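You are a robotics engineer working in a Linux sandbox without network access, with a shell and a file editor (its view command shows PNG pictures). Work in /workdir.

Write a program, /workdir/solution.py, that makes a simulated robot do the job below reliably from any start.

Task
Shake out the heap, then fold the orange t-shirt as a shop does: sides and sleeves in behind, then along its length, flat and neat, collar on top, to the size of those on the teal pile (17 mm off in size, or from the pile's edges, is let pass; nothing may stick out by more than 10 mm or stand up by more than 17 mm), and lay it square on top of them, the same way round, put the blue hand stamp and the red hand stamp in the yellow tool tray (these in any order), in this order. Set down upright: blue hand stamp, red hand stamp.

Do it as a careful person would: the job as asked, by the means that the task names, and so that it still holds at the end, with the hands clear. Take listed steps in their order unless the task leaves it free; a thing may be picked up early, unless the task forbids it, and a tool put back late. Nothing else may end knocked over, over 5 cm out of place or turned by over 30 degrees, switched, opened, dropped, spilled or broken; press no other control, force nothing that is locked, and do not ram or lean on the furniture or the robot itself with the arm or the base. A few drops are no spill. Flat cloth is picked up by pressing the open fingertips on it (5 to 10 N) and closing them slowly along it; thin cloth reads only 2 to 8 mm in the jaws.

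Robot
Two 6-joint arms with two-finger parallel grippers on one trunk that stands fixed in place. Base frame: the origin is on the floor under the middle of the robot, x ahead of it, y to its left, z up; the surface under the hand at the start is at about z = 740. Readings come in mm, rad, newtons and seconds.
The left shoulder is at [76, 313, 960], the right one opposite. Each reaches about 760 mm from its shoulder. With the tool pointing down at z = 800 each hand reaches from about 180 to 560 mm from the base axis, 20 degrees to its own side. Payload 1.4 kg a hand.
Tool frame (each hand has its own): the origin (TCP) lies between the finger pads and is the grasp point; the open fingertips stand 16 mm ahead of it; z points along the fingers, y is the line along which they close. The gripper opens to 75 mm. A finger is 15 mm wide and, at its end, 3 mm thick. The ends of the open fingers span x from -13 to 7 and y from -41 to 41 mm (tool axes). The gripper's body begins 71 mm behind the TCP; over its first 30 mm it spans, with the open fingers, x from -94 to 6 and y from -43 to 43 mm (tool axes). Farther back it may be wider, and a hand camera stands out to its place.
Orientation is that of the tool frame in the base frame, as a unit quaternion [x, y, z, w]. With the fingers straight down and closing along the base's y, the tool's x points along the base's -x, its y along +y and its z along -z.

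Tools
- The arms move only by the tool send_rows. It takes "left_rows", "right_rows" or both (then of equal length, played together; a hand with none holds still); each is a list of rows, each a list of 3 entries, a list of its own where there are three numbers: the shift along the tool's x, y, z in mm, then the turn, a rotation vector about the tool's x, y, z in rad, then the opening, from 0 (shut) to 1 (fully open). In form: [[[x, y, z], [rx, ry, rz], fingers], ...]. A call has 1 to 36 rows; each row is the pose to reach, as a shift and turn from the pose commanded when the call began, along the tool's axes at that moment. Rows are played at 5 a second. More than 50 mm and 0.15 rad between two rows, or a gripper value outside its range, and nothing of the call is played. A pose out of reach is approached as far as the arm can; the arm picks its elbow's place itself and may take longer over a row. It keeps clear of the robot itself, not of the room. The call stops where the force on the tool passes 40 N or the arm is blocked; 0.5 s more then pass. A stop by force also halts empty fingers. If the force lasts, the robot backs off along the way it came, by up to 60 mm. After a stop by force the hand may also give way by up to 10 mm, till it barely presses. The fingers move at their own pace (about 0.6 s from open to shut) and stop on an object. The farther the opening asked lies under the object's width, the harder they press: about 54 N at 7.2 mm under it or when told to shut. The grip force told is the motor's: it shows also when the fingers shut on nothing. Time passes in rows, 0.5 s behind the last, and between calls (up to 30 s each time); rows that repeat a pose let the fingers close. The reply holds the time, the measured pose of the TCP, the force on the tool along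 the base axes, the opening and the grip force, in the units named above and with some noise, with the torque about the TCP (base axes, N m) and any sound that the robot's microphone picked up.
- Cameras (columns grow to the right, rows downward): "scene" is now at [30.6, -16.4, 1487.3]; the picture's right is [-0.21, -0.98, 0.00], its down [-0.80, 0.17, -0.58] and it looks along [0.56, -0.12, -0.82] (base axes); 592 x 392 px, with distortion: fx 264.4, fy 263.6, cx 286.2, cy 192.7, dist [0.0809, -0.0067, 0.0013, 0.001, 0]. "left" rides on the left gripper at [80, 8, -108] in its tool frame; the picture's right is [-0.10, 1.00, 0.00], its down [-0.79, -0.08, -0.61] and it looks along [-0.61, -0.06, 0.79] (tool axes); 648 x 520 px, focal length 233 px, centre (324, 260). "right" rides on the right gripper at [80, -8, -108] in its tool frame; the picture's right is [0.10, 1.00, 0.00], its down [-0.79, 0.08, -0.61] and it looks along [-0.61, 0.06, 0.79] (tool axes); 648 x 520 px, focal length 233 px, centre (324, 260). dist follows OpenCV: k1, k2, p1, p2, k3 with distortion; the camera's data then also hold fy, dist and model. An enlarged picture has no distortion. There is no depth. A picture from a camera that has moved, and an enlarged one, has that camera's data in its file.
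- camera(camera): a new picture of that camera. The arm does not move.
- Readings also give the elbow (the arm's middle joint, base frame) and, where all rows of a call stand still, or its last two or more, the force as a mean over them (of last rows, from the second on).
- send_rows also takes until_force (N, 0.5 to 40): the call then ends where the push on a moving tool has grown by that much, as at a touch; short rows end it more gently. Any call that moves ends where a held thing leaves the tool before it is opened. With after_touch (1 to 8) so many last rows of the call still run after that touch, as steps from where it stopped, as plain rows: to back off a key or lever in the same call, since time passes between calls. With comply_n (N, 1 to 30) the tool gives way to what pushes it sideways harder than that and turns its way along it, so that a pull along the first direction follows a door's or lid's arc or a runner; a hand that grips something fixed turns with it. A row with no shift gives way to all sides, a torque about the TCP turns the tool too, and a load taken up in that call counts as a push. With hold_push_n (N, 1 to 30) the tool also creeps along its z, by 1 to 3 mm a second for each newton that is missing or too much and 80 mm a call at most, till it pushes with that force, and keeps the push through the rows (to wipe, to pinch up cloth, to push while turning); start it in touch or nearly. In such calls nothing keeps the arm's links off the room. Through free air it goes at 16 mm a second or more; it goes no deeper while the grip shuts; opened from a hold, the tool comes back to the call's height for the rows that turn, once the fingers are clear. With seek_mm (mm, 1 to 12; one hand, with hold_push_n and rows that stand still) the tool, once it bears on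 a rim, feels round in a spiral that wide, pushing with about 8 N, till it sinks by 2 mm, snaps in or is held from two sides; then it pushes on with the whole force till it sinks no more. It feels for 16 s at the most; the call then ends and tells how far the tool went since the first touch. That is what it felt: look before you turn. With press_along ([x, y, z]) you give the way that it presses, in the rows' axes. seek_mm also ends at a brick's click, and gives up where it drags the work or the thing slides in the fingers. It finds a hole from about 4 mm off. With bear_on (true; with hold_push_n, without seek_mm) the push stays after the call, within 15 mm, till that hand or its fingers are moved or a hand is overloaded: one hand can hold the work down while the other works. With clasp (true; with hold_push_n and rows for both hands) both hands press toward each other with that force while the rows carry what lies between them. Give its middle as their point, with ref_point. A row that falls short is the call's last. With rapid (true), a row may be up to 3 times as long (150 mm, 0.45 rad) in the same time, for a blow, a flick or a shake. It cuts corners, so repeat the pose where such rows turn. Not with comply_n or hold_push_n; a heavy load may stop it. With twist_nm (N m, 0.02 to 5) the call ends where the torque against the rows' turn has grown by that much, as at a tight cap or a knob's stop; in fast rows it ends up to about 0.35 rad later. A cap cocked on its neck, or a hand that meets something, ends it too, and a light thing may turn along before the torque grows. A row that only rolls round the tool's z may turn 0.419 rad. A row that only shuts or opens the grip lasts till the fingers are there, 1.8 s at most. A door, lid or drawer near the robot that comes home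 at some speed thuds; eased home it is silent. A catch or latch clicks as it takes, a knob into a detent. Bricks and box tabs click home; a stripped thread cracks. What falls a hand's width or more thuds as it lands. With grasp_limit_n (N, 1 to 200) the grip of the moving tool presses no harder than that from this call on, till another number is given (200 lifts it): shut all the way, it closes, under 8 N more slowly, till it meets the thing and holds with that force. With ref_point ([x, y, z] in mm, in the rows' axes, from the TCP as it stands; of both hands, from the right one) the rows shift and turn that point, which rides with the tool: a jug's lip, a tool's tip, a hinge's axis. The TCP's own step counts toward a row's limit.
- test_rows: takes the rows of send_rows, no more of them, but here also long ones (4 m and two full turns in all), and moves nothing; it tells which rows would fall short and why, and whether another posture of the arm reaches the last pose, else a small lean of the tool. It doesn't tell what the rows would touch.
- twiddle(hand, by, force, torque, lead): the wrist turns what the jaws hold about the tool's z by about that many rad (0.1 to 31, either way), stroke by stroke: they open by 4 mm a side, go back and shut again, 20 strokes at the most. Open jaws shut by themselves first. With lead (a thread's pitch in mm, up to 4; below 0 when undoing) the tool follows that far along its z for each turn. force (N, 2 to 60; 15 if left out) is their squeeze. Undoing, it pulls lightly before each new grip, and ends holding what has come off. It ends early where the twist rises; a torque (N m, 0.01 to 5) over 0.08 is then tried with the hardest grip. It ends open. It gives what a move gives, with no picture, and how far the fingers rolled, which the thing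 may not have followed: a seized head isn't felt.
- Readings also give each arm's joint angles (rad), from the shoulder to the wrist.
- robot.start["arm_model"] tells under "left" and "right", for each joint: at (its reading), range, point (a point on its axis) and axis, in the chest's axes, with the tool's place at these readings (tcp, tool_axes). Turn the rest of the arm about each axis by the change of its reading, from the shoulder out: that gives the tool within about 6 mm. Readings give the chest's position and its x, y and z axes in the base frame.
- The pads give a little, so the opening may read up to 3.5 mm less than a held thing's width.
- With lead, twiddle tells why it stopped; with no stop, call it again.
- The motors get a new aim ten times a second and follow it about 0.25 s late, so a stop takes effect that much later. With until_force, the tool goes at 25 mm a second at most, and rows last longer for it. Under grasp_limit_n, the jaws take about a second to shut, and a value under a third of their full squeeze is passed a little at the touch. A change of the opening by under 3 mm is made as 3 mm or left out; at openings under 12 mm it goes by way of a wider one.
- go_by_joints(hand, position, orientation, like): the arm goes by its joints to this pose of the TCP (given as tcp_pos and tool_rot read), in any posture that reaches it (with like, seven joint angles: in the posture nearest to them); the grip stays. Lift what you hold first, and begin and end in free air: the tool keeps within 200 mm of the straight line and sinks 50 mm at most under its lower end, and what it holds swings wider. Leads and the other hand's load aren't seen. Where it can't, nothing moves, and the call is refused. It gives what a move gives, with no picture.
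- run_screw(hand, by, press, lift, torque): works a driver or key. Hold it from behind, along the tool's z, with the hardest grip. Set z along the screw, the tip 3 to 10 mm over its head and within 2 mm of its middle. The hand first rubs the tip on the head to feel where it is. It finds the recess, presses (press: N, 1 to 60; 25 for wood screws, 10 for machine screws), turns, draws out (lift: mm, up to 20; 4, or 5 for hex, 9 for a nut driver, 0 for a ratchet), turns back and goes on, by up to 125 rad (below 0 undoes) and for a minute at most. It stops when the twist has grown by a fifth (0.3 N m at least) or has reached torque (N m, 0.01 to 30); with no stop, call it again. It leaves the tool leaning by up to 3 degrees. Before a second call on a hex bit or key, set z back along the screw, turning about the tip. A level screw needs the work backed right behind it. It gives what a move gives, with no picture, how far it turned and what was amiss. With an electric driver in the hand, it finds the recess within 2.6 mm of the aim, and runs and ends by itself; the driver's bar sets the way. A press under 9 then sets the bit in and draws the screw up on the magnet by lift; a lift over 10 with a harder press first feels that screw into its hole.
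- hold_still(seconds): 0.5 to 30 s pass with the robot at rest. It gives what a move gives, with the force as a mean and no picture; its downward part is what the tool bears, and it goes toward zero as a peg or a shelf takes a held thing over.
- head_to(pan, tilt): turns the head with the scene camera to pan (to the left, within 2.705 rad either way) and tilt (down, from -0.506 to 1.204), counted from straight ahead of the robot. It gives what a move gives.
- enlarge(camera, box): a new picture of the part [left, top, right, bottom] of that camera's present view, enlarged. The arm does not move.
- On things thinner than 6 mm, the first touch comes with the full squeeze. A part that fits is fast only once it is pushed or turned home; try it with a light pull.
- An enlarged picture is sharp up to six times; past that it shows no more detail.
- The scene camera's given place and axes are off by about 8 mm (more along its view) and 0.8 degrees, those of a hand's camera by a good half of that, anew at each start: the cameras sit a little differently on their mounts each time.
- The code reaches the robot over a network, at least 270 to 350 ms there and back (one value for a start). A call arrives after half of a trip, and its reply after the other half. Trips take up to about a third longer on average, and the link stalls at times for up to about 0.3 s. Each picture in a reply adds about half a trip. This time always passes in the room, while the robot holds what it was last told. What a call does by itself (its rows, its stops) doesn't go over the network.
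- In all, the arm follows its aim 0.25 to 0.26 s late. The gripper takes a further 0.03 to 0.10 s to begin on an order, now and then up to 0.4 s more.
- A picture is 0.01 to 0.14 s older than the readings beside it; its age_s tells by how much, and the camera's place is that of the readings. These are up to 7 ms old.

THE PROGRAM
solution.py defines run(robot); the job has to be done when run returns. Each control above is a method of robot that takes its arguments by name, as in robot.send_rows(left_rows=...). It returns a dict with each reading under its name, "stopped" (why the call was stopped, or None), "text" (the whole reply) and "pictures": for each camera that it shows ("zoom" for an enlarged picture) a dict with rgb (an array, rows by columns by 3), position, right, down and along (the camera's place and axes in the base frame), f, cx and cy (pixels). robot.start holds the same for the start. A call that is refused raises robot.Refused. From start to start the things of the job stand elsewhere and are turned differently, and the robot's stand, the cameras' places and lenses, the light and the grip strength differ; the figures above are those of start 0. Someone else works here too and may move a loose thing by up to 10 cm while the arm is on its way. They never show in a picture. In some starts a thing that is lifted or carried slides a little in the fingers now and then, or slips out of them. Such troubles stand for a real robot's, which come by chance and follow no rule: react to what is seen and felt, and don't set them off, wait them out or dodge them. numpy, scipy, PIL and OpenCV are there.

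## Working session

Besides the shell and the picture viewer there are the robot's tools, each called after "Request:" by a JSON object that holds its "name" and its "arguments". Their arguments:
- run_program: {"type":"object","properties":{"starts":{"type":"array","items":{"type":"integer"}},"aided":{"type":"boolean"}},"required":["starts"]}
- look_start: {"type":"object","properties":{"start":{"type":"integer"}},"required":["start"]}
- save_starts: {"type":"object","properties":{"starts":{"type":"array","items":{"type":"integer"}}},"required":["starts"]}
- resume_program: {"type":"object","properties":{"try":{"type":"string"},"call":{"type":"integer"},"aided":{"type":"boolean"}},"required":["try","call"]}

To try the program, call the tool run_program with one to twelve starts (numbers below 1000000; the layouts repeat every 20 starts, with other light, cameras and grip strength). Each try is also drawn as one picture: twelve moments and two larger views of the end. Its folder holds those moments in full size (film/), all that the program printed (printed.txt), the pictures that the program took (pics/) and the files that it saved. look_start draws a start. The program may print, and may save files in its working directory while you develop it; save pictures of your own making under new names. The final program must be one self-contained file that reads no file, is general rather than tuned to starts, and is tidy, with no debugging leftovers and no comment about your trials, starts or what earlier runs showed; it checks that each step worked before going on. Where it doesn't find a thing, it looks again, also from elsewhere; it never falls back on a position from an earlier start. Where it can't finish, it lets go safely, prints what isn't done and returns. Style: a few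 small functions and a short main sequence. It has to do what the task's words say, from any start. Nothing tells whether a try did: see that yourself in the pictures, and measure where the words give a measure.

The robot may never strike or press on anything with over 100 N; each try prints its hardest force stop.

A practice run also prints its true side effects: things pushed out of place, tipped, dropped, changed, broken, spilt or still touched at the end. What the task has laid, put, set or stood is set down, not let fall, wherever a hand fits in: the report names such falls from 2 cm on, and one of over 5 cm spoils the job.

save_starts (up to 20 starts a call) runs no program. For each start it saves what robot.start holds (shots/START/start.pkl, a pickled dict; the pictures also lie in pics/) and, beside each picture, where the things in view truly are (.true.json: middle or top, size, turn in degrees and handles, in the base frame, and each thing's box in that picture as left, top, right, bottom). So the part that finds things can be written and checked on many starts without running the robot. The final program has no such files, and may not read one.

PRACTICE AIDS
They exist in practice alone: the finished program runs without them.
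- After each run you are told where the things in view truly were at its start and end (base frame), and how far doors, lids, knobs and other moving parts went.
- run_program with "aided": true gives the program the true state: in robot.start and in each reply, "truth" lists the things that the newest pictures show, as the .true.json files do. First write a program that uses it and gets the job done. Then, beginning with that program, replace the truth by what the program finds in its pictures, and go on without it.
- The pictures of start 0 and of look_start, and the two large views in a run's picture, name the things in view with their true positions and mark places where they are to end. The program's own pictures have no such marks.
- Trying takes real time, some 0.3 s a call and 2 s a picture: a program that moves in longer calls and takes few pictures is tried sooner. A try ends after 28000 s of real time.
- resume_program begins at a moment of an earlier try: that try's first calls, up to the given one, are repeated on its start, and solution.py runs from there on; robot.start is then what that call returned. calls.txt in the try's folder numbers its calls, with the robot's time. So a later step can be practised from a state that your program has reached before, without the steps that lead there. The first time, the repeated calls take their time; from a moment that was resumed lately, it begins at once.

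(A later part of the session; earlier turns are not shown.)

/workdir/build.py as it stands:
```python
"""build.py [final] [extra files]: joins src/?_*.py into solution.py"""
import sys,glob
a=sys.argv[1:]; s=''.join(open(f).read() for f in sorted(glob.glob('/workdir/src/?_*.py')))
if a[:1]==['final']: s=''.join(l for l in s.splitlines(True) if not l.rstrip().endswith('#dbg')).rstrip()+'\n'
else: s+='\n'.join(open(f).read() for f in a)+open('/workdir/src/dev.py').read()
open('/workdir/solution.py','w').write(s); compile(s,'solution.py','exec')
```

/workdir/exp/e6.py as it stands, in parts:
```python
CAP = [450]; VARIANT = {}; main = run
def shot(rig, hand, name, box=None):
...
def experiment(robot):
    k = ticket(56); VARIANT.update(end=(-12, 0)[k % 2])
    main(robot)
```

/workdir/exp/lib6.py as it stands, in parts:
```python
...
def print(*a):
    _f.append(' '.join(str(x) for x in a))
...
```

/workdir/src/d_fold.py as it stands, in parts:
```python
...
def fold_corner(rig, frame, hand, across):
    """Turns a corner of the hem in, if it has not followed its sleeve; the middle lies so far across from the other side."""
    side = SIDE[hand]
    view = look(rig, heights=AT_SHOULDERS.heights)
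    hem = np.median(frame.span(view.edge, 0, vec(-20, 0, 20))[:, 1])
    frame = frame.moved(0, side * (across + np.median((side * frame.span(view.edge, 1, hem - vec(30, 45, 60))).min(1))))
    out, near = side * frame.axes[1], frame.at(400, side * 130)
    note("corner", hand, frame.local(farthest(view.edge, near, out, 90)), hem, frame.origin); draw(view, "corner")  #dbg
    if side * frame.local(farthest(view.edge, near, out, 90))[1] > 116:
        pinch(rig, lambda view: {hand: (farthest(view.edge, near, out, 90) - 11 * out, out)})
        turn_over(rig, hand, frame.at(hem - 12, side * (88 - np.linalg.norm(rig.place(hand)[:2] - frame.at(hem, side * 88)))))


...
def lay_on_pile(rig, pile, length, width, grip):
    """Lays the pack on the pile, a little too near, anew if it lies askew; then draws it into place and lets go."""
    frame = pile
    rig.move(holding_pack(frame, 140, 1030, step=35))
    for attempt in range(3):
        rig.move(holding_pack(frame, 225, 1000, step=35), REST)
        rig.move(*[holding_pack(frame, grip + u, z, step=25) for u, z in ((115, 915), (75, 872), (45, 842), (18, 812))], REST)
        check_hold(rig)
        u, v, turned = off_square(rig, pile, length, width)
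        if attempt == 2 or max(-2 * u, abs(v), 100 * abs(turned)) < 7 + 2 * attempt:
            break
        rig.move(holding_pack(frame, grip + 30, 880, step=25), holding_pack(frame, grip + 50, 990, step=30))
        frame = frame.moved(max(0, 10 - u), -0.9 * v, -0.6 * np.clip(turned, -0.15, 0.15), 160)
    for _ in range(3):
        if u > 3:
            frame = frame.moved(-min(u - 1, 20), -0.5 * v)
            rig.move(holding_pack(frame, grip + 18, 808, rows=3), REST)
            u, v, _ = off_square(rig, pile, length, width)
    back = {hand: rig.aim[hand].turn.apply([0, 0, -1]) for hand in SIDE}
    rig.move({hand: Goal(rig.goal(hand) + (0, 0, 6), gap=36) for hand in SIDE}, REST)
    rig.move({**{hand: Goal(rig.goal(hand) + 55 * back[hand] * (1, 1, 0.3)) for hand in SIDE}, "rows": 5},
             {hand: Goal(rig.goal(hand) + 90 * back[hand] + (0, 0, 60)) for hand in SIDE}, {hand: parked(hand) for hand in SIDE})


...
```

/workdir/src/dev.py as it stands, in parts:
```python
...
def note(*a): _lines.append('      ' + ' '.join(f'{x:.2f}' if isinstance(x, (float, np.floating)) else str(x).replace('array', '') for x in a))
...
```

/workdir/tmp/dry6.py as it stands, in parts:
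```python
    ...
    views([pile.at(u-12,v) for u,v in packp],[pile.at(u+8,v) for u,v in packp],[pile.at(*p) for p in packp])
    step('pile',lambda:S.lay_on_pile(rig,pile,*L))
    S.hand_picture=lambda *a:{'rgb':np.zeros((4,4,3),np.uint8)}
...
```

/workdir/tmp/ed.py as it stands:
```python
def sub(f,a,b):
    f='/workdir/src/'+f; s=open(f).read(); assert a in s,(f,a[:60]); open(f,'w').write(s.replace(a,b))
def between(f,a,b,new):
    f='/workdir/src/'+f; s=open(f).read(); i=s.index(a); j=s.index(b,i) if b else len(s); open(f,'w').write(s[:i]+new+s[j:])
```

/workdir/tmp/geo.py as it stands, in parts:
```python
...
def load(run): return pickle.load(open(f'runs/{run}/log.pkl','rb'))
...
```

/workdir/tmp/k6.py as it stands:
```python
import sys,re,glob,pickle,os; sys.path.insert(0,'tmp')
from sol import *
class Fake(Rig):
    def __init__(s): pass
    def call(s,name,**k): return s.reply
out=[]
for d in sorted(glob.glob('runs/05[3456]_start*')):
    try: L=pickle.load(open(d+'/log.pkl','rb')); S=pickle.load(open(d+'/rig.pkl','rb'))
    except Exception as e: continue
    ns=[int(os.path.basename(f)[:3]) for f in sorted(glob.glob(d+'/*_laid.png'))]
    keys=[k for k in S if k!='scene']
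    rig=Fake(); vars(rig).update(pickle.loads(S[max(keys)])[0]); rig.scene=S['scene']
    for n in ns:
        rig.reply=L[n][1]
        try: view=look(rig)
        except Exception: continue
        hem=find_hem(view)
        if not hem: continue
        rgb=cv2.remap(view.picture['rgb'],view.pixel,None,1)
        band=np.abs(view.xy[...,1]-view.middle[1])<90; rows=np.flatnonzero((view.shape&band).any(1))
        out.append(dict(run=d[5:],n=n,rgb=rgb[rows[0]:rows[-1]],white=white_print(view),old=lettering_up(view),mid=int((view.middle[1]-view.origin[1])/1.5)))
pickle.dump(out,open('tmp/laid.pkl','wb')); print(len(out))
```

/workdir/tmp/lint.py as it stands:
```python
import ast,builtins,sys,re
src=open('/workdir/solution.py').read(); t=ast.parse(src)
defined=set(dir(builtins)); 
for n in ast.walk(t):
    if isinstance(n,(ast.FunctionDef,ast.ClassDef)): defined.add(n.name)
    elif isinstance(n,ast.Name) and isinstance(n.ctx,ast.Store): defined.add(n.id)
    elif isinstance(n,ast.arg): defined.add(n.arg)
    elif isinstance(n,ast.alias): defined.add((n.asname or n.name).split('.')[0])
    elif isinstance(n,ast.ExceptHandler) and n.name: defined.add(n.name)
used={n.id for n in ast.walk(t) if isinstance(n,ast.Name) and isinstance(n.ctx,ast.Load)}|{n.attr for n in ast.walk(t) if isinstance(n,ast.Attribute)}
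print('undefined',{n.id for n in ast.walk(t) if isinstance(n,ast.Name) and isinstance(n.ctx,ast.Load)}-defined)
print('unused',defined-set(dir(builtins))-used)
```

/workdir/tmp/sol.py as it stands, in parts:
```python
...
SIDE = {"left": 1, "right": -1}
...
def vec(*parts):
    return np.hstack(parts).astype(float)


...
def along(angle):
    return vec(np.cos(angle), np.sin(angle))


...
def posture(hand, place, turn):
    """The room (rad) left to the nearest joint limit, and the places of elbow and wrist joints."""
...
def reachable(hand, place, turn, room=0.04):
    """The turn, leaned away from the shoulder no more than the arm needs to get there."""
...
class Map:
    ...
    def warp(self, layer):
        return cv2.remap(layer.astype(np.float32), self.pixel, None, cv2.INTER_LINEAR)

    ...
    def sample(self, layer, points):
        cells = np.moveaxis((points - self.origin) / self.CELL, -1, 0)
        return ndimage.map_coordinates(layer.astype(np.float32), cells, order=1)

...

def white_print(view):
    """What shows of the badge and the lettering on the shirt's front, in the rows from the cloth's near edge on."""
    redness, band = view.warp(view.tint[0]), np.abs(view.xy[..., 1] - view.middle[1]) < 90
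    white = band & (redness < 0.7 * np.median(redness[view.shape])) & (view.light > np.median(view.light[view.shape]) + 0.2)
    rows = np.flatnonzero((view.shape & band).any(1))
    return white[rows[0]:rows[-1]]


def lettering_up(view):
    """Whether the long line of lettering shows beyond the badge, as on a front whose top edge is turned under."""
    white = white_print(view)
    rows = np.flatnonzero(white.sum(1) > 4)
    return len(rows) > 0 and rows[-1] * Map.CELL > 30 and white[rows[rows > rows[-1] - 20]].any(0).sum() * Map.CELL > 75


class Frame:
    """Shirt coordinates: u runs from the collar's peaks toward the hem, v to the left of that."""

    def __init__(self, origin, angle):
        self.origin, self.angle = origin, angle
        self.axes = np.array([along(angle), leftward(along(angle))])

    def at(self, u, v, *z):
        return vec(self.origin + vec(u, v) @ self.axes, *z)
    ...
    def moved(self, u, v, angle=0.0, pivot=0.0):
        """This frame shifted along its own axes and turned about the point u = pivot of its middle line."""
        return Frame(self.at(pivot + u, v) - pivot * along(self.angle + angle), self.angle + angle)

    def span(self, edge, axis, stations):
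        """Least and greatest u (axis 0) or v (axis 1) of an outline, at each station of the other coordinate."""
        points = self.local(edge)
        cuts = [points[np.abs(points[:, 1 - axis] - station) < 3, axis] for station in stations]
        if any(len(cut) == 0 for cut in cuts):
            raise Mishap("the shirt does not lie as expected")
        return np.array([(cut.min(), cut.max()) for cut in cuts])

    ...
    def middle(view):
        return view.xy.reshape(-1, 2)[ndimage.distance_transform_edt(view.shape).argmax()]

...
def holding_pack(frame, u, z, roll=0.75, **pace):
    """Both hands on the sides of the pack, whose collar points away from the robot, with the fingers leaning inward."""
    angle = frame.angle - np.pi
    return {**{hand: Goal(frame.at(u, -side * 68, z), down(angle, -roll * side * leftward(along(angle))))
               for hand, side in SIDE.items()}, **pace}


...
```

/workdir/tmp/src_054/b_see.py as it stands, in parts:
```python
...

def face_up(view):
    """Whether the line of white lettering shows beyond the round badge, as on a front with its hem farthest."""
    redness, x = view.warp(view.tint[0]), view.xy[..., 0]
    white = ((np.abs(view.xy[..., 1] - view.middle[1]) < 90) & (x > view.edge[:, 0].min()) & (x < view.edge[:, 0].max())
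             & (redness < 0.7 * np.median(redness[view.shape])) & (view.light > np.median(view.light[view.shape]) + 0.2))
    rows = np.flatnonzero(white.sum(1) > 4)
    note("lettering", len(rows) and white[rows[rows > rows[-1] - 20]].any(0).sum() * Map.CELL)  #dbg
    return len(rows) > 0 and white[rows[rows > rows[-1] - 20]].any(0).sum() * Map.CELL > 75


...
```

```bash
cd /workdir && cat > tmp/e63.py <<'EOF'
import sys; sys.path.insert(0,'tmp')
from ed import *
A,B,C,D,F=[n+'.py' for n in ('a_core','b_see','c_shake','d_fold','f_main')]
between(B,'def white_print','class Frame','''def white_print(view):
    """What shows of the badge and the lettering on the shirt's front."""
    redness, band = view.warp(view.tint[0]), np.abs(view.xy[..., 1] - view.middle[1]) < 90
    white = band & (redness < 0.7 * np.median(redness[view.shape])) & (view.light > np.median(view.light[view.shape]) + 0.2)
    rows = np.flatnonzero((view.shape & band).any(1))
    white[:rows[0]] = white[rows[-1]:] = False
    return white & (white.sum(1, keepdims=True) > 4)


def face_up(view):
    """Whether the print shows with plain cloth beyond it; on a flap that lies over the back, the collar's seams are there."""
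    white = view.xy[white_print(view)]
    if len(white) < 40:
        return False
    beyond = np.stack(np.meshgrid(white[:, 0].max() + np.arange(6, 84, 1.5), np.median(white[:, 1]) + np.arange(-68, 68, 1.5)), -1)
    seams, grain = np.percentile(view.sample(ndimage.black_tophat(view.light, 5), beyond), [97, 70])
    note("lettering", len(white), seams / grain)  #dbg
    return seams < 3.3 * grain


''')
sub(C,'lettering_up(view)','face_up(view)')
EOF
python3 tmp/e63.py; python3 build.py final && cp solution.py tmp/sol.py && sed -i 's/^        out.append(dict.*/        white=view.xy[white_print(view)]; beyond = len(white)>=40 and np.stack(np.meshgrid(white[:, 0].max() + np.arange(6, 84, 1.5), np.median(white[:, 1]) + np.arange(-68, 68, 1.5)), -1); p=np.percentile(view.sample(ndimage.black_tophat(view.light, 5), beyond), [97, 70]) if len(white)>=40 else (0,1); out.append((round(p[0]\/p[1],1),d[6:8]+"_"+d[14:],n,len(white)))/; s/^pickle.dump.*/print(" | ".join("%.1f %s %d %d"%o for o in sorted(out)))/' tmp/k6.py && python3 tmp/k6.py
```

```text
0.0 54_13 103 0 | 0.0 54_23 101 0 | 0.0 54_24 246 0 | 0.0 55_41 77 0 | 0.0 55_41 175 0 | 0.0 55_44 215 0 | 0.0 55_45 89 0 | 0.0 55_45 204 0 | 0.0 55_50 113 0 | 0.0 55_52 178 0 | 0.0 55_52 184 0 | 0.0 55_52 190 0 | 0.0 55_55 92 0 | 0.0 56_66 86 0 | 0.0 56_79 182 0 | 2.3 54_21 26 841 | 2.3 55_40 31 959 | 2.3 55_41 29 1012 | 2.3 55_44 39 557 | 2.3 55_52 139 1754 | 2.3 55_53 34 782 | 2.3 56_61 29 736 | 2.3 56_79 60 578 | 2.4 54_20 30 975 | 2.4 55_43 29 807 | 2.4 55_45 31 1055 | 2.4 55_47 29 1004 | 2.4 55_50 29 996 | 2.4 56_63 31 940 | 2.4 56_77 33 777 | 2.5 54_19 117 244 | 2.5 54_19 157 1308 | 2.5 54_26 32 903 | 2.5 56_60 31 969 | 2.5 56_62 29 1148 | 2.5 56_64 31 1012 | 2.5 56_65 31 616 | 2.6 54_22 30 1170 | 2.7 56_66 29 539 | 2.7 56_75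 58 450 | 3.6 56_77 54 618 | 3.8 55_49 33 1106 | 3.8 56_63 52 741 | 3.8 56_79 41 950 | 3.9 55_52 31 958 | 3.9 56_69 31 1110 | 4.0 54_21 50 832 | 4.0 54_22 49 1020 | 4.0 56_60 56 381 | 4.0 56_72 27 805 | 4.1 55_40 54 650 | 4.1 55_47 52 366 | 4.2 54_19 94 557 | 4.2 54_35 42 1124 | 4.2 55_59 29 918 | 4.3 54_38 28 800 | 4.4 56_66 50 605 | 4.5 54_20 53 709 | 4.5 54_29 30 1083 | 4.5 55_44 95 573 | 4.5 55_53 57 131 | 4.5 56_75 31 697 | 4.5 56_75 132 749 | 4.6 54_19 196 723 | 4.6 54_32 28 771 | 4.7 55_45 146 628 | 4.8 56_62 66 662 | 4.9 54_26 53 1161 | 4.9 56_65 52 467 | 5.0 55_50 173 612 | 5.0 55_55 38 1134 | 5.2 55_43 50 285
```

```bash
cd /workdir && sed -i 's/seams < 3.3 \* grain/seams < 3.2 * grain/' src/b_see.py && sed -i 's/k = ticket(56); VARIANT.update(end=(-12, 0)\[k % 2\])/k = ticket(61); VARIANT.update(end=(2, 10)[k % 2])/' exp/e6.py && python3 build.py exp/e6.py && python3 tmp/lint.py && sed -i "s/    step('pile',lambda:S.lay_on_pile(rig,pile,\*L))/    step('pile',lambda:S.lay_on_pile(rig,pile,*L)); step('pat',lambda:S.pat_flat(rig,pile)); S.check_on_pile(rig,pile)/" tmp/dry6.py && python3 tmp/dry6.py 2>&1 | cut -c1-170 | head -90
```

```text
undefined set()
unused {'resumed', '__getattr__', '_', '__init__', 'experiment'}
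=== start 0
   ^ fetch calls 2 6 t 19
   ^ fetch calls 7 12 t 21
   ^ heap calls 13 17 t 14
   ^ hang calls 18 28 t 21
   ^ turn calls 29 35 t 26
   ^ hang calls 36 42 t 17
   ^ lay calls 44 54 t 31
call 73 3 rows; worst (np.float64(0.04), -24, 'right', 11, array([663.,  80., 755.]))
call 74 4 rows; worst (np.float64(0.05), -28, 'right', 2, array([661.,  93., 759.]))
   ^ sides calls 55 74 t 66
   ^ length calls 75 83 t 28
   ^ side calls 84 85 t 9
   ^ lift calls 86 91 t 16
   ^ pile calls 92 100 t 26
   ^ pat calls 101 102 t 16
   ^ peek calls 103 106 t 14
   ^ stamp (620, 230) calls 107 116 t 23
   ^ stamp (527, 240) calls 117 126 t 22
   ^ stamp (556, 274) calls 127 136 t 22
   ^ stamp (640, 270) calls 137 146 t 23
=== start 4
call 93 4 rows; worst (np.float64(-0.12), 169, 'left', 4, array([ 209.,  307., 1000.]))
call 96 4 rows; worst (np.float64(-0.18), 171, 'left', 5, array([ 190.,  309., 1000.]))
call 97 1 rows; worst (np.float64(-0.07), 149, 'left', 0, array([200., 309., 979.]))
=== start 15
call 73 3 rows; worst (np.float64(0.04), -23, 'right', 11, array([642.,  77., 755.]))
call 74 4 rows; worst (np.float64(0.05), -26, 'right', 2, array([639.,  90., 759.]))
call 93 3 rows; worst (np.float64(-0.07), 163, 'left', 4, array([ 209.,  357., 1000.]))
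call 96 4 rows; worst (np.float64(-0.13), 174, 'left', 6, array([ 189.,  357., 1000.]))
call 97 1 rows; worst (np.float64(-0.02), 147, 'left', 0, array([199., 357., 979.]))
=== start 5
call 73 3 rows; worst (np.float64(0.04), -24, 'right', 11, array([663.,  80., 755.]))
call 74 4 rows; worst (np.float64(0.05), -28, 'right', 2, array([661.,  93., 759.]))
```

```bash
cd /workdir && cat > tmp/k9.py <<'EOF'
import sys; sys.path.insert(0,'tmp')
from sol import *
for c in ((316,239),(328,289),(311,311),(311,330),(337,397),(300,230)):
  for da in (-0.12,0.12):
    pile=Frame(vec(c)-114.5*along(np.pi+da),np.pi+da); out=''
    for u,z,roll in ((140,1030,.75),(225,1000,.75),(205,1000,.75),(195,985,.75),(190,1000,.75),(205,1000,.5),(205,915,.75),(184,915,.75),(160,872,.75),(130,842,.75),(100,812,.75),(60,808,.75),(120,990,.75)):
        leg=holding_pack(pile,u,z,roll); r=[]; P=[]
        for h in SIDE:
            t=reachable(h,*leg[h][:2]); r.append((posture(h,leg[h].place,t)[0],(t*leg[h].turn.inv()).magnitude())); P.append((leg[h].place,t))
        out+=f' {u}/{z}:{min(x[0] for x in r):.2f},{max(x[1] for x in r):.1f}'
    print(c,da,out)
EOF
python3 tmp/k9.py; python3 - <<'EOF'
import json
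print([round(([t for t in json.load(open(f'/workdir/shots/{n}/pics/000_scene.true.json'))['things'] if 'teal' in t['name']] or [{'yaw':99}])[0]['yaw']) for n in range(20)])
EOF
```

```text
(316, 239) -0.12  140/1030:0.05,0.6 225/1000:-0.10,0.7 205/1000:-0.02,0.8 195/985:0.04,0.5 190/1000:0.04,0.7 205/1000:0.05,0.3 205/915:0.12,0.0 184/915:0.13,0.0 160/872:0.29,0.0 130/842:0.39,0.0 100/812:0.45,0.0 60/808:0.41,0.0 120/990:0.05,0.3
(316, 239) 0.12  140/1030:0.05,0.4 225/1000:-0.13,0.2 205/1000:-0.07,0.3 195/985:0.03,0.4 190/1000:-0.01,0.5 205/1000:0.04,0.2 205/915:0.25,0.0 184/915:0.27,0.0 160/872:0.46,0.0 130/842:0.50,0.0 100/812:0.40,0.0 60/808:0.24,0.0 120/990:0.05,0.1
(328, 289) -0.12  140/1030:0.05,0.7 225/1000:0.04,0.8 205/1000:0.04,0.7 195/985:0.04,0.5 190/1000:0.05,0.6 205/1000:0.04,0.3 205/915:0.05,0.0 184/915:0.05,0.0 160/872:0.16,0.0 130/842:0.24,0.0 100/812:0.29,0.0 60/808:0.23,0.0 120/990:0.05,0.4
(328, 289) 0.12  140/1030:0.04,0.5 225/1000:-0.10,0.6 205/1000:-0.02,0.7 195/985:0.04,0.5 190/1000:0.04,0.6 205/1000:0.05,0.2 205/915:0.15,0.0 184/915:0.16,0.0 160/872:0.33,0.0 130/842:0.28,0.0 100/812:0.19,0.0 60/808:0.05,0.0 120/990:0.04,0.2
(311, 311) -0.12  140/1030:0.05,0.7 225/1000:0.05,0.8 205/1000:0.05,0.7 195/985:0.04,0.6 190/1000:0.05,0.7 205/1000:0.05,0.4 205/915:0.04,0.1 184/915:0.05,0.1 160/872:0.13,0.0 130/842:0.20,0.0 100/812:0.26,0.0 60/808:0.21,0.0 120/990:0.05,0.5
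(311, 311) 0.12  140/1030:0.04,0.7 225/1000:-0.12,0.7 205/1000:-0.04,0.8 195/985:0.04,0.7 190/1000:0.02,0.9 205/1000:0.04,0.3 205/915:0.10,0.0 184/915:0.10,0.0 160/872:0.27,0.0 130/842:0.25,0.0 100/812:0.16,0.0 60/808:0.06,0.0 120/990:0.05,0.3
(311, 330) -0.12  140/1030:0.04,0.7 225/1000:0.04,0.8 205/1000:0.04,0.7 195/985:0.04,0.6 190/1000:0.05,0.7 205/1000:0.04,0.4 205/915:0.05,0.2 184/915:0.05,0.2 160/872:0.08,0.0 130/842:0.15,0.0 100/812:0.21,0.0 60/808:0.15,0.0 120/990:0.05,0.5
(311, 330) 0.12  140/1030:0.05,0.7 225/1000:-0.06,0.8 205/1000:0.02,0.9 195/985:0.05,0.6 190/1000:0.04,0.7 205/1000:0.04,0.3 205/915:0.06,0.0 184/915:0.07,0.0 160/872:0.22,0.0 130/842:0.18,0.0 100/812:0.09,0.0 60/808:0.04,0.1 120/990:0.04,0.4
(337, 397) -0.12  140/1030:0.04,0.7 225/1000:0.04,0.7 205/1000:0.04,0.7 195/985:0.06,0.6 190/1000:0.05,0.7 205/1000:0.05,0.4 205/915:0.05,0.3 184/915:0.05,0.3 160/872:0.04,0.2 130/842:0.05,0.1 100/812:0.04,0.1 60/808:0.04,0.2 120/990:0.05,0.6
(337, 397) 0.12  140/1030:0.04,0.7 225/1000:0.05,0.7 205/1000:0.04,0.6 195/985:0.04,0.5 190/1000:0.04,0.6 205/1000:0.06,0.4 205/915:0.05,0.2 184/915:0.04,0.2 160/872:0.05,0.1 130/842:0.05,0.2 100/812:0.05,0.3 60/808:0.04,0.6 120/990:0.04,0.5
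(300, 230) -0.12  140/1030:0.05,0.7 225/1000:-0.16,0.5 205/1000:-0.09,0.6 195/985:0.01,0.7 190/1000:-0.03,0.7 205/1000:0.04,0.3 205/915:0.14,0.0 184/915:0.15,0.0 160/872:0.32,0.0 130/842:0.43,0.0 100/812:0.50,0.0 60/808:0.47,0.0 120/990:0.05,0.3
(300, 230) 0.12  140/1030:0.04,0.6 225/1000:-0.16,0.0 205/1000:-0.11,0.2 195/985:-0.02,0.3 190/1000:-0.06,0.3 205/1000:0.04,0.3 205/915:0.24,0.0 184/915:0.27,0.0 160/872:0.48,0.0 130/842:0.59,0.0 100/812:0.49,0.0 60/808:0.33,0.0 120/990:0.05,0.1
[-91, -88, -95, -94, -86, -89, -83, -88, -88, -86, -90, -87, -91, -80, -86, -88, -94, -87, -87, -96]
```

```bash
cd /workdir && cat > tmp/e64.py <<'EOF'
import sys; sys.path.insert(0,'tmp')
from ed import *
A,B,C,D,F=[n+'.py' for n in ('a_core','b_see','c_shake','d_fold','f_main')]
sub(D,"holding_pack(frame, 140, 1030, step=35)","holding_pack(frame, 140, 1030, 0.5, step=35)")
sub(D,"holding_pack(frame, 225, 1000, step=35)","holding_pack(frame, 205, 1000, 0.5, step=35)")
sub(D,"holding_pack(frame, grip + 50, 990, step=30)","holding_pack(frame, grip + 50, 990, 0.5, step=30)")
sub(D,"    frame = frame.moved(0, side * (across + np.median((side * frame.span(view.edge, 1, hem - vec(30, 45, 60))).min(1))))",
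"    other = np.median((side * frame.span(view.edge, 1, hem - vec(30, 45, 60))).min(1))\n    frame = frame.moved(0, side * np.clip(other + across, -30, 30))")
EOF
python3 tmp/e64.py; python3 build.py exp/e6.py && python3 tmp/lint.py && python3 tmp/dry6.py 2>&1 | cut -c1-170 | grep -v '\^'; sed -i 's/CAP = \[450\]/CAP = [520]/' exp/e6.py; python3 build.py exp/e6.py
```

```text
undefined set()
unused {'__init__', 'resumed', '_', '__getattr__', 'experiment'}
=== start 0
call 73 2 rows; worst (np.float64(0.05), -1, 'right', 11, array([667.,  34., 755.]))
call 74 4 rows; worst (np.float64(0.05), -5, 'right', 3, array([669.,  54., 761.]))
=== start 4
=== start 15
call 73 2 rows; worst (np.float64(0.06), 4, 'right', 11, array([652.,  32., 755.]))
call 74 4 rows; worst (np.float64(0.05), 2, 'right', 3, array([652.,  52., 761.]))
=== start 5
call 73 2 rows; worst (np.float64(0.05), -1, 'right', 11, array([667.,  34., 755.]))
call 74 4 rows; worst (np.float64(0.05), -5, 'right', 3, array([669.,  54., 761.]))
```

Request:
{"name": "run_program", "arguments": {"starts": [61,64,65,66,69,75,79,68,74,78,63,71], "aided": true}}

```text
start 61: the program ran to its end; ended at 458 s after 191 calls; force stops 0; side effects: none; picture: runs/061_start61/film.png
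truly, at the start (base frame, mm): orange t-shirt middle [316.0, -252.0, 772.0], its own corners (two of the hem, then the upper outer ends) [[320.0, -331.0, 741.0], [311.0, -259.0, 741.0], [414.0, -203.0, 741.0], [239.0, -307.0, 741.0]], the middle of its top edge [338.0, -168.0, 745.0], 20% lying open; blue hand stamp middle [525.0, 250.0, 771.0], turned -90.0 degrees; tray top [575.0, 363.0, 753.0], turned -90.0 degrees; red hand stamp middle [615.0, 250.0, 771.0], turned -90.0 degrees; folded teal t-shirt middle [318.0, 314.0, 780.0], turned -88.0 degrees; folded teal t-shirt middle [311.0, 320.0, 759.0], turned -91.0 degrees; shirt pile ware board middle [315.0, 317.0, 744.0], turned -89.0 degrees; class ware board middle [575.0, 330.0, 744.0], turned -90.0 degrees; yellow tool tray middle [575.0, 363.0, 764.0], turned -90.0 degrees
truly, at the end (base frame, mm): orange t-shirt middle [300.0, 311.0, 802.0], its own corners (two of the hem, then the upper outer ends) [[365.0, 366.0, 798.0], [340.0, 275.0, 796.0], [355.0, 272.0, 796.0], [337.0, 299.0, 805.0]], the middle of its top edge [412.0, 324.0, 792.0], 31% lying open; blue hand stamp middle [535.0, 364.0, 775.0], turned -77.0 degrees; tray top [575.0, 363.0, 753.0], turned -90.0 degrees; red hand stamp middle [595.0, 367.0, 775.0], turned -77.0 degrees; folded teal t-shirt middle [318.0, 314.0, 780.0], turned -88.0 degrees; folded teal t-shirt middle [311.0, 320.0, 759.0], turned -91.0 degrees; shirt pile ware board middle [315.0, 317.0, 744.0], turned -89.0 degrees; yellow tool tray middle [575.0, 363.0, 764.0], turned -90.0 degrees; class ware board middle [575.0, 330.0, 744.0], turned -90.0 degrees

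start 64: the program ran to its end; ended at 524 s after 203 calls; force stops 0; side effects: te shirt is still touched; picture: runs/061_start64/film.png
truly, at the start (base frame, mm): orange t-shirt middle [316.0, -252.0, 772.0], its own corners (two of the hem, then the upper outer ends) [[320.0, -331.0, 741.0], [311.0, -259.0, 741.0], [414.0, -203.0, 741.0], [239.0, -307.0, 741.0]], the middle of its top edge [338.0, -168.0, 745.0], 20% lying open; blue hand stamp middle [533.0, 258.0, 771.0], turned -105.0 degrees; tray top [610.0, 355.0, 753.0], turned -105.0 degrees; red hand stamp middle [620.0, 235.0, 771.0], turned -105.0 degrees; folded teal t-shirt middle [316.0, 239.0, 780.0], turned -86.0 degrees; folded teal t-shirt middle [310.0, 244.0, 759.0], turned -89.0 degrees; shirt pile ware board middle [313.0, 242.0, 744.0], turned -87.0 degrees; class ware board middle [602.0, 323.0, 744.0], turned -105.0 degrees; yellow tool tray middle [610.0, 355.0, 764.0], turned -105.0 degrees
truly, at the end (base frame, mm): orange t-shirt middle [388.0, -108.0, 1078.0], its own corners (two of the hem, then the upper outer ends) [[386.0, -309.0, 1161.0], [369.0, -241.0, 887.0], [411.0, -170.0, 1118.0], [377.0, -15.0, 1120.0]], the middle of its top edge [418.0, 20.0, 1177.0], 23% lying open; blue hand stamp middle [533.0, 258.0, 771.0], turned -105.0 degrees; tray top [610.0, 355.0, 753.0], turned -105.0 degrees; red hand stamp middle [620.0, 235.0, 771.0], turned -105.0 degrees; folded teal t-shirt middle [315.0, 238.0, 780.0], turned -86.0 degrees

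start 65: the program ran to its end; ended at 458 s after 214 calls; force stops 0; side effects: none; picture: runs/061_start65/film.png
truly, at the start (base frame, mm): orange t-shirt middle [316.0, -252.0, 772.0], its own corners (two of the hem, then the upper outer ends) [[320.0, -331.0, 741.0], [311.0, -259.0, 741.0], [414.0, -203.0, 741.0], [239.0, -307.0, 741.0]], the middle of its top edge [338.0, -168.0, 745.0], 20% lying open; blue hand stamp middle [529.0, 245.0, 771.0], turned -100.0 degrees; tray top [598.0, 347.0, 753.0], turned -100.0 degrees; red hand stamp middle [617.0, 229.0, 771.0], turned -100.0 degrees; folded teal t-shirt middle [337.0, 397.0, 780.0], turned -89.0 degrees; folded teal t-shirt middle [331.0, 402.0, 759.0], turned -91.0 degrees; shirt pile ware board middle [334.0, 400.0, 744.0], turned -90.0 degrees; class ware board middle [593.0, 315.0, 744.0], turned -100.0 degrees; yellow tool tray middle [598.0, 347.0, 764.0], turned -100.0 degrees
truly, at the end (base frame, mm): orange t-shirt middle [317.0, 388.0, 802.0], its own corners (two of the hem, then the upper outer ends) [[380.0, 422.0, 801.0], [371.0, 325.0, 796.0], [378.0, 373.0, 796.0], [338.0, 379.0, 806.0]], the middle of its top edge [427.0, 393.0, 792.0], 29% lying open; blue hand stamp middle [562.0, 353.0, 775.0], turned -88.0 degrees; tray top [599.0, 347.0, 753.0], turned -100.0 degrees; red hand stamp middle [620.0, 341.0, 775.0], turned -90.0 degrees; folded teal t-shirt middle [338.0, 396.0, 780.0], turned -89.0 degrees; folded teal t-shirt middle [331.0, 402.0, 759.0], turned -92.0 degrees; shirt pile ware board middle [334.0, 400.0, 744.0], turned -90.0 degrees; yellow tool tray middle [599.0, 347.0, 764.0], turned -100.0 degrees; class ware board middle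 [593.0, 315.0, 744.0], turned -100.0 degrees

start 66: the program ran to its end; ended at 477 s after 208 calls; force stops 0; side effects: none; picture: runs/061_start66/film.png
truly, at the start (base frame, mm): orange t-shirt middle [316.0, -252.0, 772.0], its own corners (two of the hem, then the upper outer ends) [[320.0, -331.0, 741.0], [311.0, -259.0, 741.0], [414.0, -203.0, 741.0], [239.0, -307.0, 741.0]], the middle of its top edge [338.0, -168.0, 745.0], 20% lying open; blue hand stamp middle [531.0, 224.0, 771.0], turned -95.0 degrees; tray top [590.0, 333.0, 753.0], turned -95.0 degrees; red hand stamp middle [621.0, 217.0, 771.0], turned -95.0 degrees; folded teal t-shirt middle [323.0, 333.0, 780.0], turned -83.0 degrees; folded teal t-shirt middle [316.0, 338.0, 759.0], turned -86.0 degrees; shirt pile ware board middle [320.0, 336.0, 744.0], turned -84.0 degrees
truly, at the end (base frame, mm): orange t-shirt middle [305.0, 343.0, 803.0], its own corners (two of the hem, then the upper outer ends) [[358.0, 358.0, 799.0], [287.0, 298.0, 792.0], [351.0, 304.0, 797.0], [339.0, 408.0, 792.0]], the middle of its top edge [415.0, 361.0, 793.0], 28% lying open; blue hand stamp middle [544.0, 335.0, 775.0], turned -82.0 degrees; tray top [590.0, 333.0, 753.0], turned -94.0 degrees; red hand stamp middle [611.0, 333.0, 775.0], turned -83.0 degrees; folded teal t-shirt middle [324.0, 330.0, 780.0], turned -84.0 degrees; folded teal t-shirt middle [317.0, 336.0, 759.0], turned -86.0 degrees; shirt pile ware board middle [320.0, 336.0, 744.0], turned -84.0 degrees; yellow tool tray middle [590.0, 333.0, 764.0], turned -94.0 degrees; class ware board middle [588.0, 300.0, 744.0], turned -95.0 degrees

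start 69: the program ran to its end; ended at 466 s after 209 calls; force stops 0; side effects: none; picture: runs/061_start69/film.png
truly, at the start (base frame, mm): orange t-shirt middle [334.0, -258.0, 772.0], its own corners (two of the hem, then the upper outer ends) [[330.0, -179.0, 741.0], [338.0, -251.0, 741.0], [236.0, -307.0, 741.0], [411.0, -203.0, 741.0]], the middle of its top edge [312.0, -342.0, 745.0], 21% lying open; blue hand stamp middle [523.0, 226.0, 771.0], turned -86.0 degrees; tray top [564.0, 343.0, 753.0], turned -86.0 degrees; red hand stamp middle [612.0, 233.0, 771.0], turned -86.0 degrees; folded teal t-shirt middle [313.0, 332.0, 780.0], turned -86.0 degrees; folded teal t-shirt middle [307.0, 337.0, 759.0], turned -89.0 degrees; shirt pile ware board middle [310.0, 335.0, 744.0], turned -87.0 degrees; yellow tool tray middle [564.0, 343.0, 764.0], turned -86.0 degrees; class ware board middle [566.0, 310.0, 744.0], turned -86.0 degrees
truly, at the end (base frame, mm): orange t-shirt middle [294.0, 326.0, 803.0], its own corners (two of the hem, then the upper outer ends) [[353.0, 381.0, 801.0], [336.0, 321.0, 800.0], [366.0, 291.0, 796.0], [316.0, 341.0, 805.0]], the middle of its top edge [395.0, 350.0, 792.0], 29% lying open; blue hand stamp middle [534.0, 339.0, 775.0], turned -71.0 degrees; tray top [564.0, 343.0, 753.0], turned -85.0 degrees; red hand stamp middle [588.0, 344.0, 775.0], turned -73.0 degrees; folded teal t-shirt middle [314.0, 331.0, 780.0], turned -86.0 degrees; folded teal t-shirt middle [307.0, 336.0, 759.0], turned -89.0 degrees; shirt pile ware board middle [310.0, 335.0, 744.0], turned -87.0 degrees; yellow tool tray middle [564.0, 343.0, 764.0], turned -85.0 degrees; class ware board middle [566.0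, 310.0, 744.0], turned -85.0 degrees

start 75: the program ran to its end; ended at 429 s after 198 calls; force stops 0; side effects: none; picture: runs/061_start75/film.png
truly, at the start (base frame, mm): orange t-shirt middle [334.0, -258.0, 772.0], its own corners (two of the hem, then the upper outer ends) [[330.0, -179.0, 741.0], [338.0, -251.0, 741.0], [236.0, -307.0, 741.0], [411.0, -203.0, 741.0]], the middle of its top edge [312.0, -342.0, 745.0], 21% lying open; blue hand stamp middle [531.0, 266.0, 771.0], turned -112.0 degrees; tray top [621.0, 351.0, 753.0], turned -112.0 degrees; red hand stamp middle [614.0, 232.0, 771.0], turned -112.0 degrees; folded teal t-shirt middle [328.0, 289.0, 780.0], turned -88.0 degrees; folded teal t-shirt middle [322.0, 294.0, 759.0], turned -91.0 degrees; shirt pile ware board middle [325.0, 292.0, 744.0], turned -89.0 degrees
truly, at the end (base frame, mm): orange t-shirt middle [307.0, 279.0, 804.0], its own corners (two of the hem, then the upper outer ends) [[361.0, 311.0, 804.0], [337.0, 266.0, 804.0], [372.0, 225.0, 799.0], [340.0, 285.0, 795.0]], the middle of its top edge [388.0, 279.0, 793.0], 27% lying open; blue hand stamp middle [587.0, 365.0, 775.0], turned -102.0 degrees; tray top [622.0, 351.0, 753.0], turned -112.0 degrees; red hand stamp middle [643.0, 342.0, 775.0], turned -100.0 degrees; folded teal t-shirt middle [328.0, 289.0, 780.0], turned -88.0 degrees; folded teal t-shirt middle [322.0, 295.0, 759.0], turned -91.0 degrees; shirt pile ware board middle [325.0, 292.0, 744.0], turned -89.0 degrees; yellow tool tray middle [622.0, 351.0, 764.0], turned -112.0 degrees; class ware board middle [608.0, 321.0, 744.0], turned -112.0 degrees

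start 79: the program ran to its end; ended at 522 s after 222 calls; force stops 0; side effects: te shirt is still touched; picture: runs/061_start79/film.png
truly, at the start (base frame, mm): orange t-shirt middle [334.0, -258.0, 772.0], its own corners (two of the hem, then the upper outer ends) [[330.0, -179.0, 741.0], [338.0, -251.0, 741.0], [236.0, -307.0, 741.0], [411.0, -203.0, 741.0]], the middle of its top edge [312.0, -342.0, 745.0], 21% lying open; blue hand stamp middle [532.0, 223.0, 771.0], turned -95.0 degrees; tray top [591.0, 332.0, 753.0], turned -95.0 degrees; red hand stamp middle [622.0, 216.0, 771.0], turned -95.0 degrees; folded teal t-shirt middle [319.0, 343.0, 780.0], turned -96.0 degrees; folded teal t-shirt middle [313.0, 349.0, 759.0], turned -99.0 degrees; shirt pile ware board middle [316.0, 346.0, 744.0], turned -98.0 degrees
truly, at the end (base frame, mm): orange t-shirt middle [442.0, -54.0, 744.0], its own corners (two of the hem, then the upper outer ends) [[642.0, 134.0, 747.0], [688.0, -171.0, 752.0], [373.0, -309.0, 743.0], [297.0, 90.0, 741.0]], the middle of its top edge [249.0, -80.0, 742.0], 96% lying open; blue hand stamp middle [532.0, 223.0, 771.0], turned -95.0 degrees; tray top [591.0, 332.0, 753.0], turned -95.0 degrees; red hand stamp middle [622.0, 216.0, 771.0], turned -95.0 degrees; folded teal t-shirt middle [319.0, 340.0, 780.0], turned -97.0 degrees; folded teal t-shirt middle [314.0, 347.0, 759.0], turned -100.0 degrees; shirt pile ware board middle [316.0, 346.0, 744.0], turned -98.0 degrees; class ware board middle [588.0, 299.0, 744.0], turned -95.0 degrees; yellow tool tray middle [591.0, 332.0, 764.0], turned -95.0 degrees

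start 68: the program ran to its end; ended at 440 s after 195 calls; force stops 0; side effects: none; picture: runs/061_start68/film.png
truly, at the start (base frame, mm): orange t-shirt middle [316.0, -252.0, 772.0], its own corners (two of the hem, then the upper outer ends) [[320.0, -331.0, 741.0], [311.0, -259.0, 741.0], [414.0, -203.0, 741.0], [239.0, -307.0, 741.0]], the middle of its top edge [338.0, -168.0, 745.0], 20% lying open; blue hand stamp middle [525.0, 250.0, 771.0], turned -90.0 degrees; tray top [575.0, 363.0, 753.0], turned -90.0 degrees; red hand stamp middle [615.0, 250.0, 771.0], turned -90.0 degrees; folded teal t-shirt middle [321.0, 344.0, 780.0], turned -88.0 degrees; folded teal t-shirt middle [315.0, 350.0, 759.0], turned -91.0 degrees; shirt pile ware board middle [318.0, 347.0, 744.0], turned -89.0 degrees; class ware board middle [575.0, 330.0, 744.0], turned -90.0 degrees; yellow tool tray middle [575.0, 363.0, 764.0], turned -90.0 degrees
truly, at the end (base frame, mm): orange t-shirt middle [310.0, 347.0, 802.0], its own corners (two of the hem, then the upper outer ends) [[359.0, 394.0, 800.0], [380.0, 262.0, 803.0], [373.0, 306.0, 797.0], [379.0, 386.0, 791.0]], the middle of its top edge [401.0, 357.0, 793.0], 30% lying open; blue hand stamp middle [533.0, 362.0, 775.0], turned -77.0 degrees; tray top [575.0, 363.0, 753.0], turned -90.0 degrees; red hand stamp middle [597.0, 366.0, 775.0], turned -78.0 degrees; folded teal t-shirt middle [321.0, 344.0, 780.0], turned -88.0 degrees; folded teal t-shirt middle [315.0, 350.0, 759.0], turned -91.0 degrees; shirt pile ware board middle [318.0, 347.0, 744.0], turned -89.0 degrees; yellow tool tray middle [575.0, 363.0, 764.0], turned -90.0 degrees; class ware board middle [575.0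, 330.0, 744.0], turned -90.0 degrees

start 74: the program ran to its end; ended at 495 s after 236 calls; force stops 1, the hardest at 40 N; side effects: none; picture: runs/061_start74/film.png
truly, at the start (base frame, mm): orange t-shirt middle [316.0, -252.0, 772.0], its own corners (two of the hem, then the upper outer ends) [[320.0, -331.0, 741.0], [311.0, -259.0, 741.0], [414.0, -203.0, 741.0], [239.0, -307.0, 741.0]], the middle of its top edge [338.0, -168.0, 745.0], 20% lying open; blue hand stamp middle [528.0, 251.0, 771.0], turned -92.0 degrees; tray top [582.0, 362.0, 753.0], turned -92.0 degrees; red hand stamp middle [618.0, 248.0, 771.0], turned -92.0 degrees; folded teal t-shirt middle [326.0, 373.0, 780.0], turned -86.0 degrees; folded teal t-shirt middle [319.0, 378.0, 759.0], turned -88.0 degrees; shirt pile ware board middle [323.0, 376.0, 744.0], turned -87.0 degrees; yellow tool tray middle [582.0, 362.0, 764.0], turned -92.0 degrees; class ware board middle [581.0, 329.0, 744.0], turned -92.0 degrees
truly, at the end (base frame, mm): orange t-shirt middle [294.0, 360.0, 806.0], its own corners (two of the hem, then the upper outer ends) [[345.0, 426.0, 797.0], [321.0, 350.0, 806.0], [342.0, 319.0, 804.0], [349.0, 333.0, 816.0]], the middle of its top edge [371.0, 365.0, 792.0], 24% lying open; blue hand stamp middle [548.0, 360.0, 775.0], turned -80.0 degrees; tray top [582.0, 362.0, 753.0], turned -92.0 degrees; red hand stamp middle [606.0, 357.0, 775.0], turned -79.0 degrees; folded teal t-shirt middle [326.0, 373.0, 780.0], turned -86.0 degrees; folded teal t-shirt middle [319.0, 378.0, 759.0], turned -88.0 degrees; shirt pile ware board middle [323.0, 376.0, 744.0], turned -87.0 degrees; yellow tool tray middle [582.0, 362.0, 764.0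], turned -92.0 degrees; class ware board middle [581.0, 329.0, 744.0], turned -92.0 degrees

start 78: the program ran to its end; ended at 405 s after 176 calls; force stops 0; side effects: none; picture: runs/061_start78/film.png
truly, at the start (base frame, mm): orange t-shirt middle [334.0, -258.0, 772.0], its own corners (two of the hem, then the upper outer ends) [[330.0, -179.0, 741.0], [338.0, -251.0, 741.0], [236.0, -307.0, 741.0], [411.0, -203.0, 741.0]], the middle of its top edge [312.0, -342.0, 745.0], 21% lying open; blue hand stamp middle [531.0, 231.0, 771.0], turned -87.0 degrees; tray top [576.0, 347.0, 753.0], turned -87.0 degrees; red hand stamp middle [621.0, 235.0, 771.0], turned -87.0 degrees; folded teal t-shirt middle [324.0, 314.0, 780.0], turned -87.0 degrees; folded teal t-shirt middle [318.0, 319.0, 759.0], turned -89.0 degrees; shirt pile ware board middle [321.0, 317.0, 744.0], turned -88.0 degrees; yellow tool tray middle [576.0, 347.0, 764.0], turned -87.0 degrees; class ware board middle [577.0, 314.0, 744.0], turned -87.0 degrees
truly, at the end (base frame, mm): orange t-shirt middle [306.0, 320.0, 802.0], its own corners (two of the hem, then the upper outer ends) [[361.0, 361.0, 800.0], [370.0, 272.0, 805.0], [359.0, 329.0, 799.0], [319.0, 354.0, 807.0]], the middle of its top edge [403.0, 345.0, 792.0], 28% lying open; blue hand stamp middle [541.0, 344.0, 775.0], turned -74.0 degrees; tray top [576.0, 346.0, 753.0], turned -87.0 degrees; red hand stamp middle [597.0, 345.0, 775.0], turned -76.0 degrees; folded teal t-shirt middle [325.0, 312.0, 780.0], turned -88.0 degrees; folded teal t-shirt middle [319.0, 317.0, 759.0], turned -90.0 degrees; shirt pile ware board middle [321.0, 317.0, 744.0], turned -88.0 degrees; yellow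 tool tray middle [576.0, 346.0, 764.0], turned -87.0 degrees; class ware board middle [577.0, 313.0, 744.0], turned -87.0 degrees

start 63: the program ran to its end; ended at 422 s after 195 calls; force stops 0; side effects: none; picture: runs/061_start63/film.png
truly, at the start (base frame, mm): orange t-shirt middle [316.0, -252.0, 772.0], its own corners (two of the hem, then the upper outer ends) [[320.0, -331.0, 741.0], [311.0, -259.0, 741.0], [414.0, -203.0, 741.0], [239.0, -307.0, 741.0]], the middle of its top edge [338.0, -168.0, 745.0], 20% lying open; blue hand stamp middle [531.0, 246.0, 771.0], turned -89.0 degrees; tray top [580.0, 360.0, 753.0], turned -89.0 degrees; red hand stamp middle [621.0, 247.0, 771.0], turned -89.0 degrees; folded teal t-shirt middle [325.0, 346.0, 780.0], turned -94.0 degrees; folded teal t-shirt middle [320.0, 352.0, 759.0], turned -97.0 degrees; shirt pile ware board middle [323.0, 349.0, 744.0], turned -95.0 degrees; class ware board middle [580.0, 327.0, 744.0], turned -89.0 degrees; yellow tool tray middle [580.0, 360.0, 764.0], turned -89.0 degrees
truly, at the end (base frame, mm): orange t-shirt middle [306.0, 348.0, 802.0], its own corners (two of the hem, then the upper outer ends) [[364.0, 404.0, 800.0], [357.0, 291.0, 802.0], [353.0, 362.0, 796.0], [350.0, 308.0, 802.0]], the middle of its top edge [399.0, 348.0, 792.0], 29% lying open; blue hand stamp middle [545.0, 355.0, 775.0], turned -76.0 degrees; tray top [580.0, 360.0, 753.0], turned -89.0 degrees; red hand stamp middle [616.0, 362.0, 775.0], turned -83.0 degrees; folded teal t-shirt middle [326.0, 344.0, 780.0], turned -95.0 degrees; folded teal t-shirt middle [320.0, 351.0, 759.0], turned -97.0 degrees; shirt pile ware board middle [323.0, 349.0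, 744.0], turned -95.0 degrees; yellow tool tray middle [580.0, 360.0, 764.0], turned -89.0 degrees; class ware board middle [581.0, 327.0, 744.0], turned -89.0 degrees

start 71: the program ran to its end; ended at 521 s after 209 calls; force stops 0; side effects: te shirt is still touched; picture: runs/061_start71/film.png
truly, at the start (base frame, mm): orange t-shirt middle [316.0, -252.0, 772.0], its own corners (two of the hem, then the upper outer ends) [[320.0, -331.0, 741.0], [311.0, -259.0, 741.0], [414.0, -203.0, 741.0], [239.0, -307.0, 741.0]], the middle of its top edge [338.0, -168.0, 745.0], 20% lying open; blue hand stamp middle [533.0, 234.0, 771.0], turned -89.0 degrees; tray top [580.0, 348.0, 753.0], turned -89.0 degrees; red hand stamp middle [623.0, 235.0, 771.0], turned -89.0 degrees; folded teal t-shirt middle [311.0, 311.0, 780.0], turned -87.0 degrees; folded teal t-shirt middle [305.0, 316.0, 759.0], turned -90.0 degrees; shirt pile ware board middle [308.0, 314.0, 744.0], turned -88.0 degrees; yellow tool tray middle [580.0, 348.0, 764.0], turned -89.0 degrees
truly, at the end (base frame, mm): orange t-shirt middle [326.0, -62.0, 1024.0], its own corners (two of the hem, then the upper outer ends) [[330.0, 70.0, 1243.0], [349.0, -210.0, 1241.0], [351.0, -238.0, 885.0], [357.0, 72.0, 901.0]], the middle of its top edge [312.0, -37.0, 833.0], 16% lying open; blue hand stamp middle [533.0, 234.0, 771.0], turned -89.0 degrees; tray top [580.0, 348.0, 753.0], turned -89.0 degrees; red hand stamp middle [623.0, 235.0, 771.0], turned -89.0 degrees
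```

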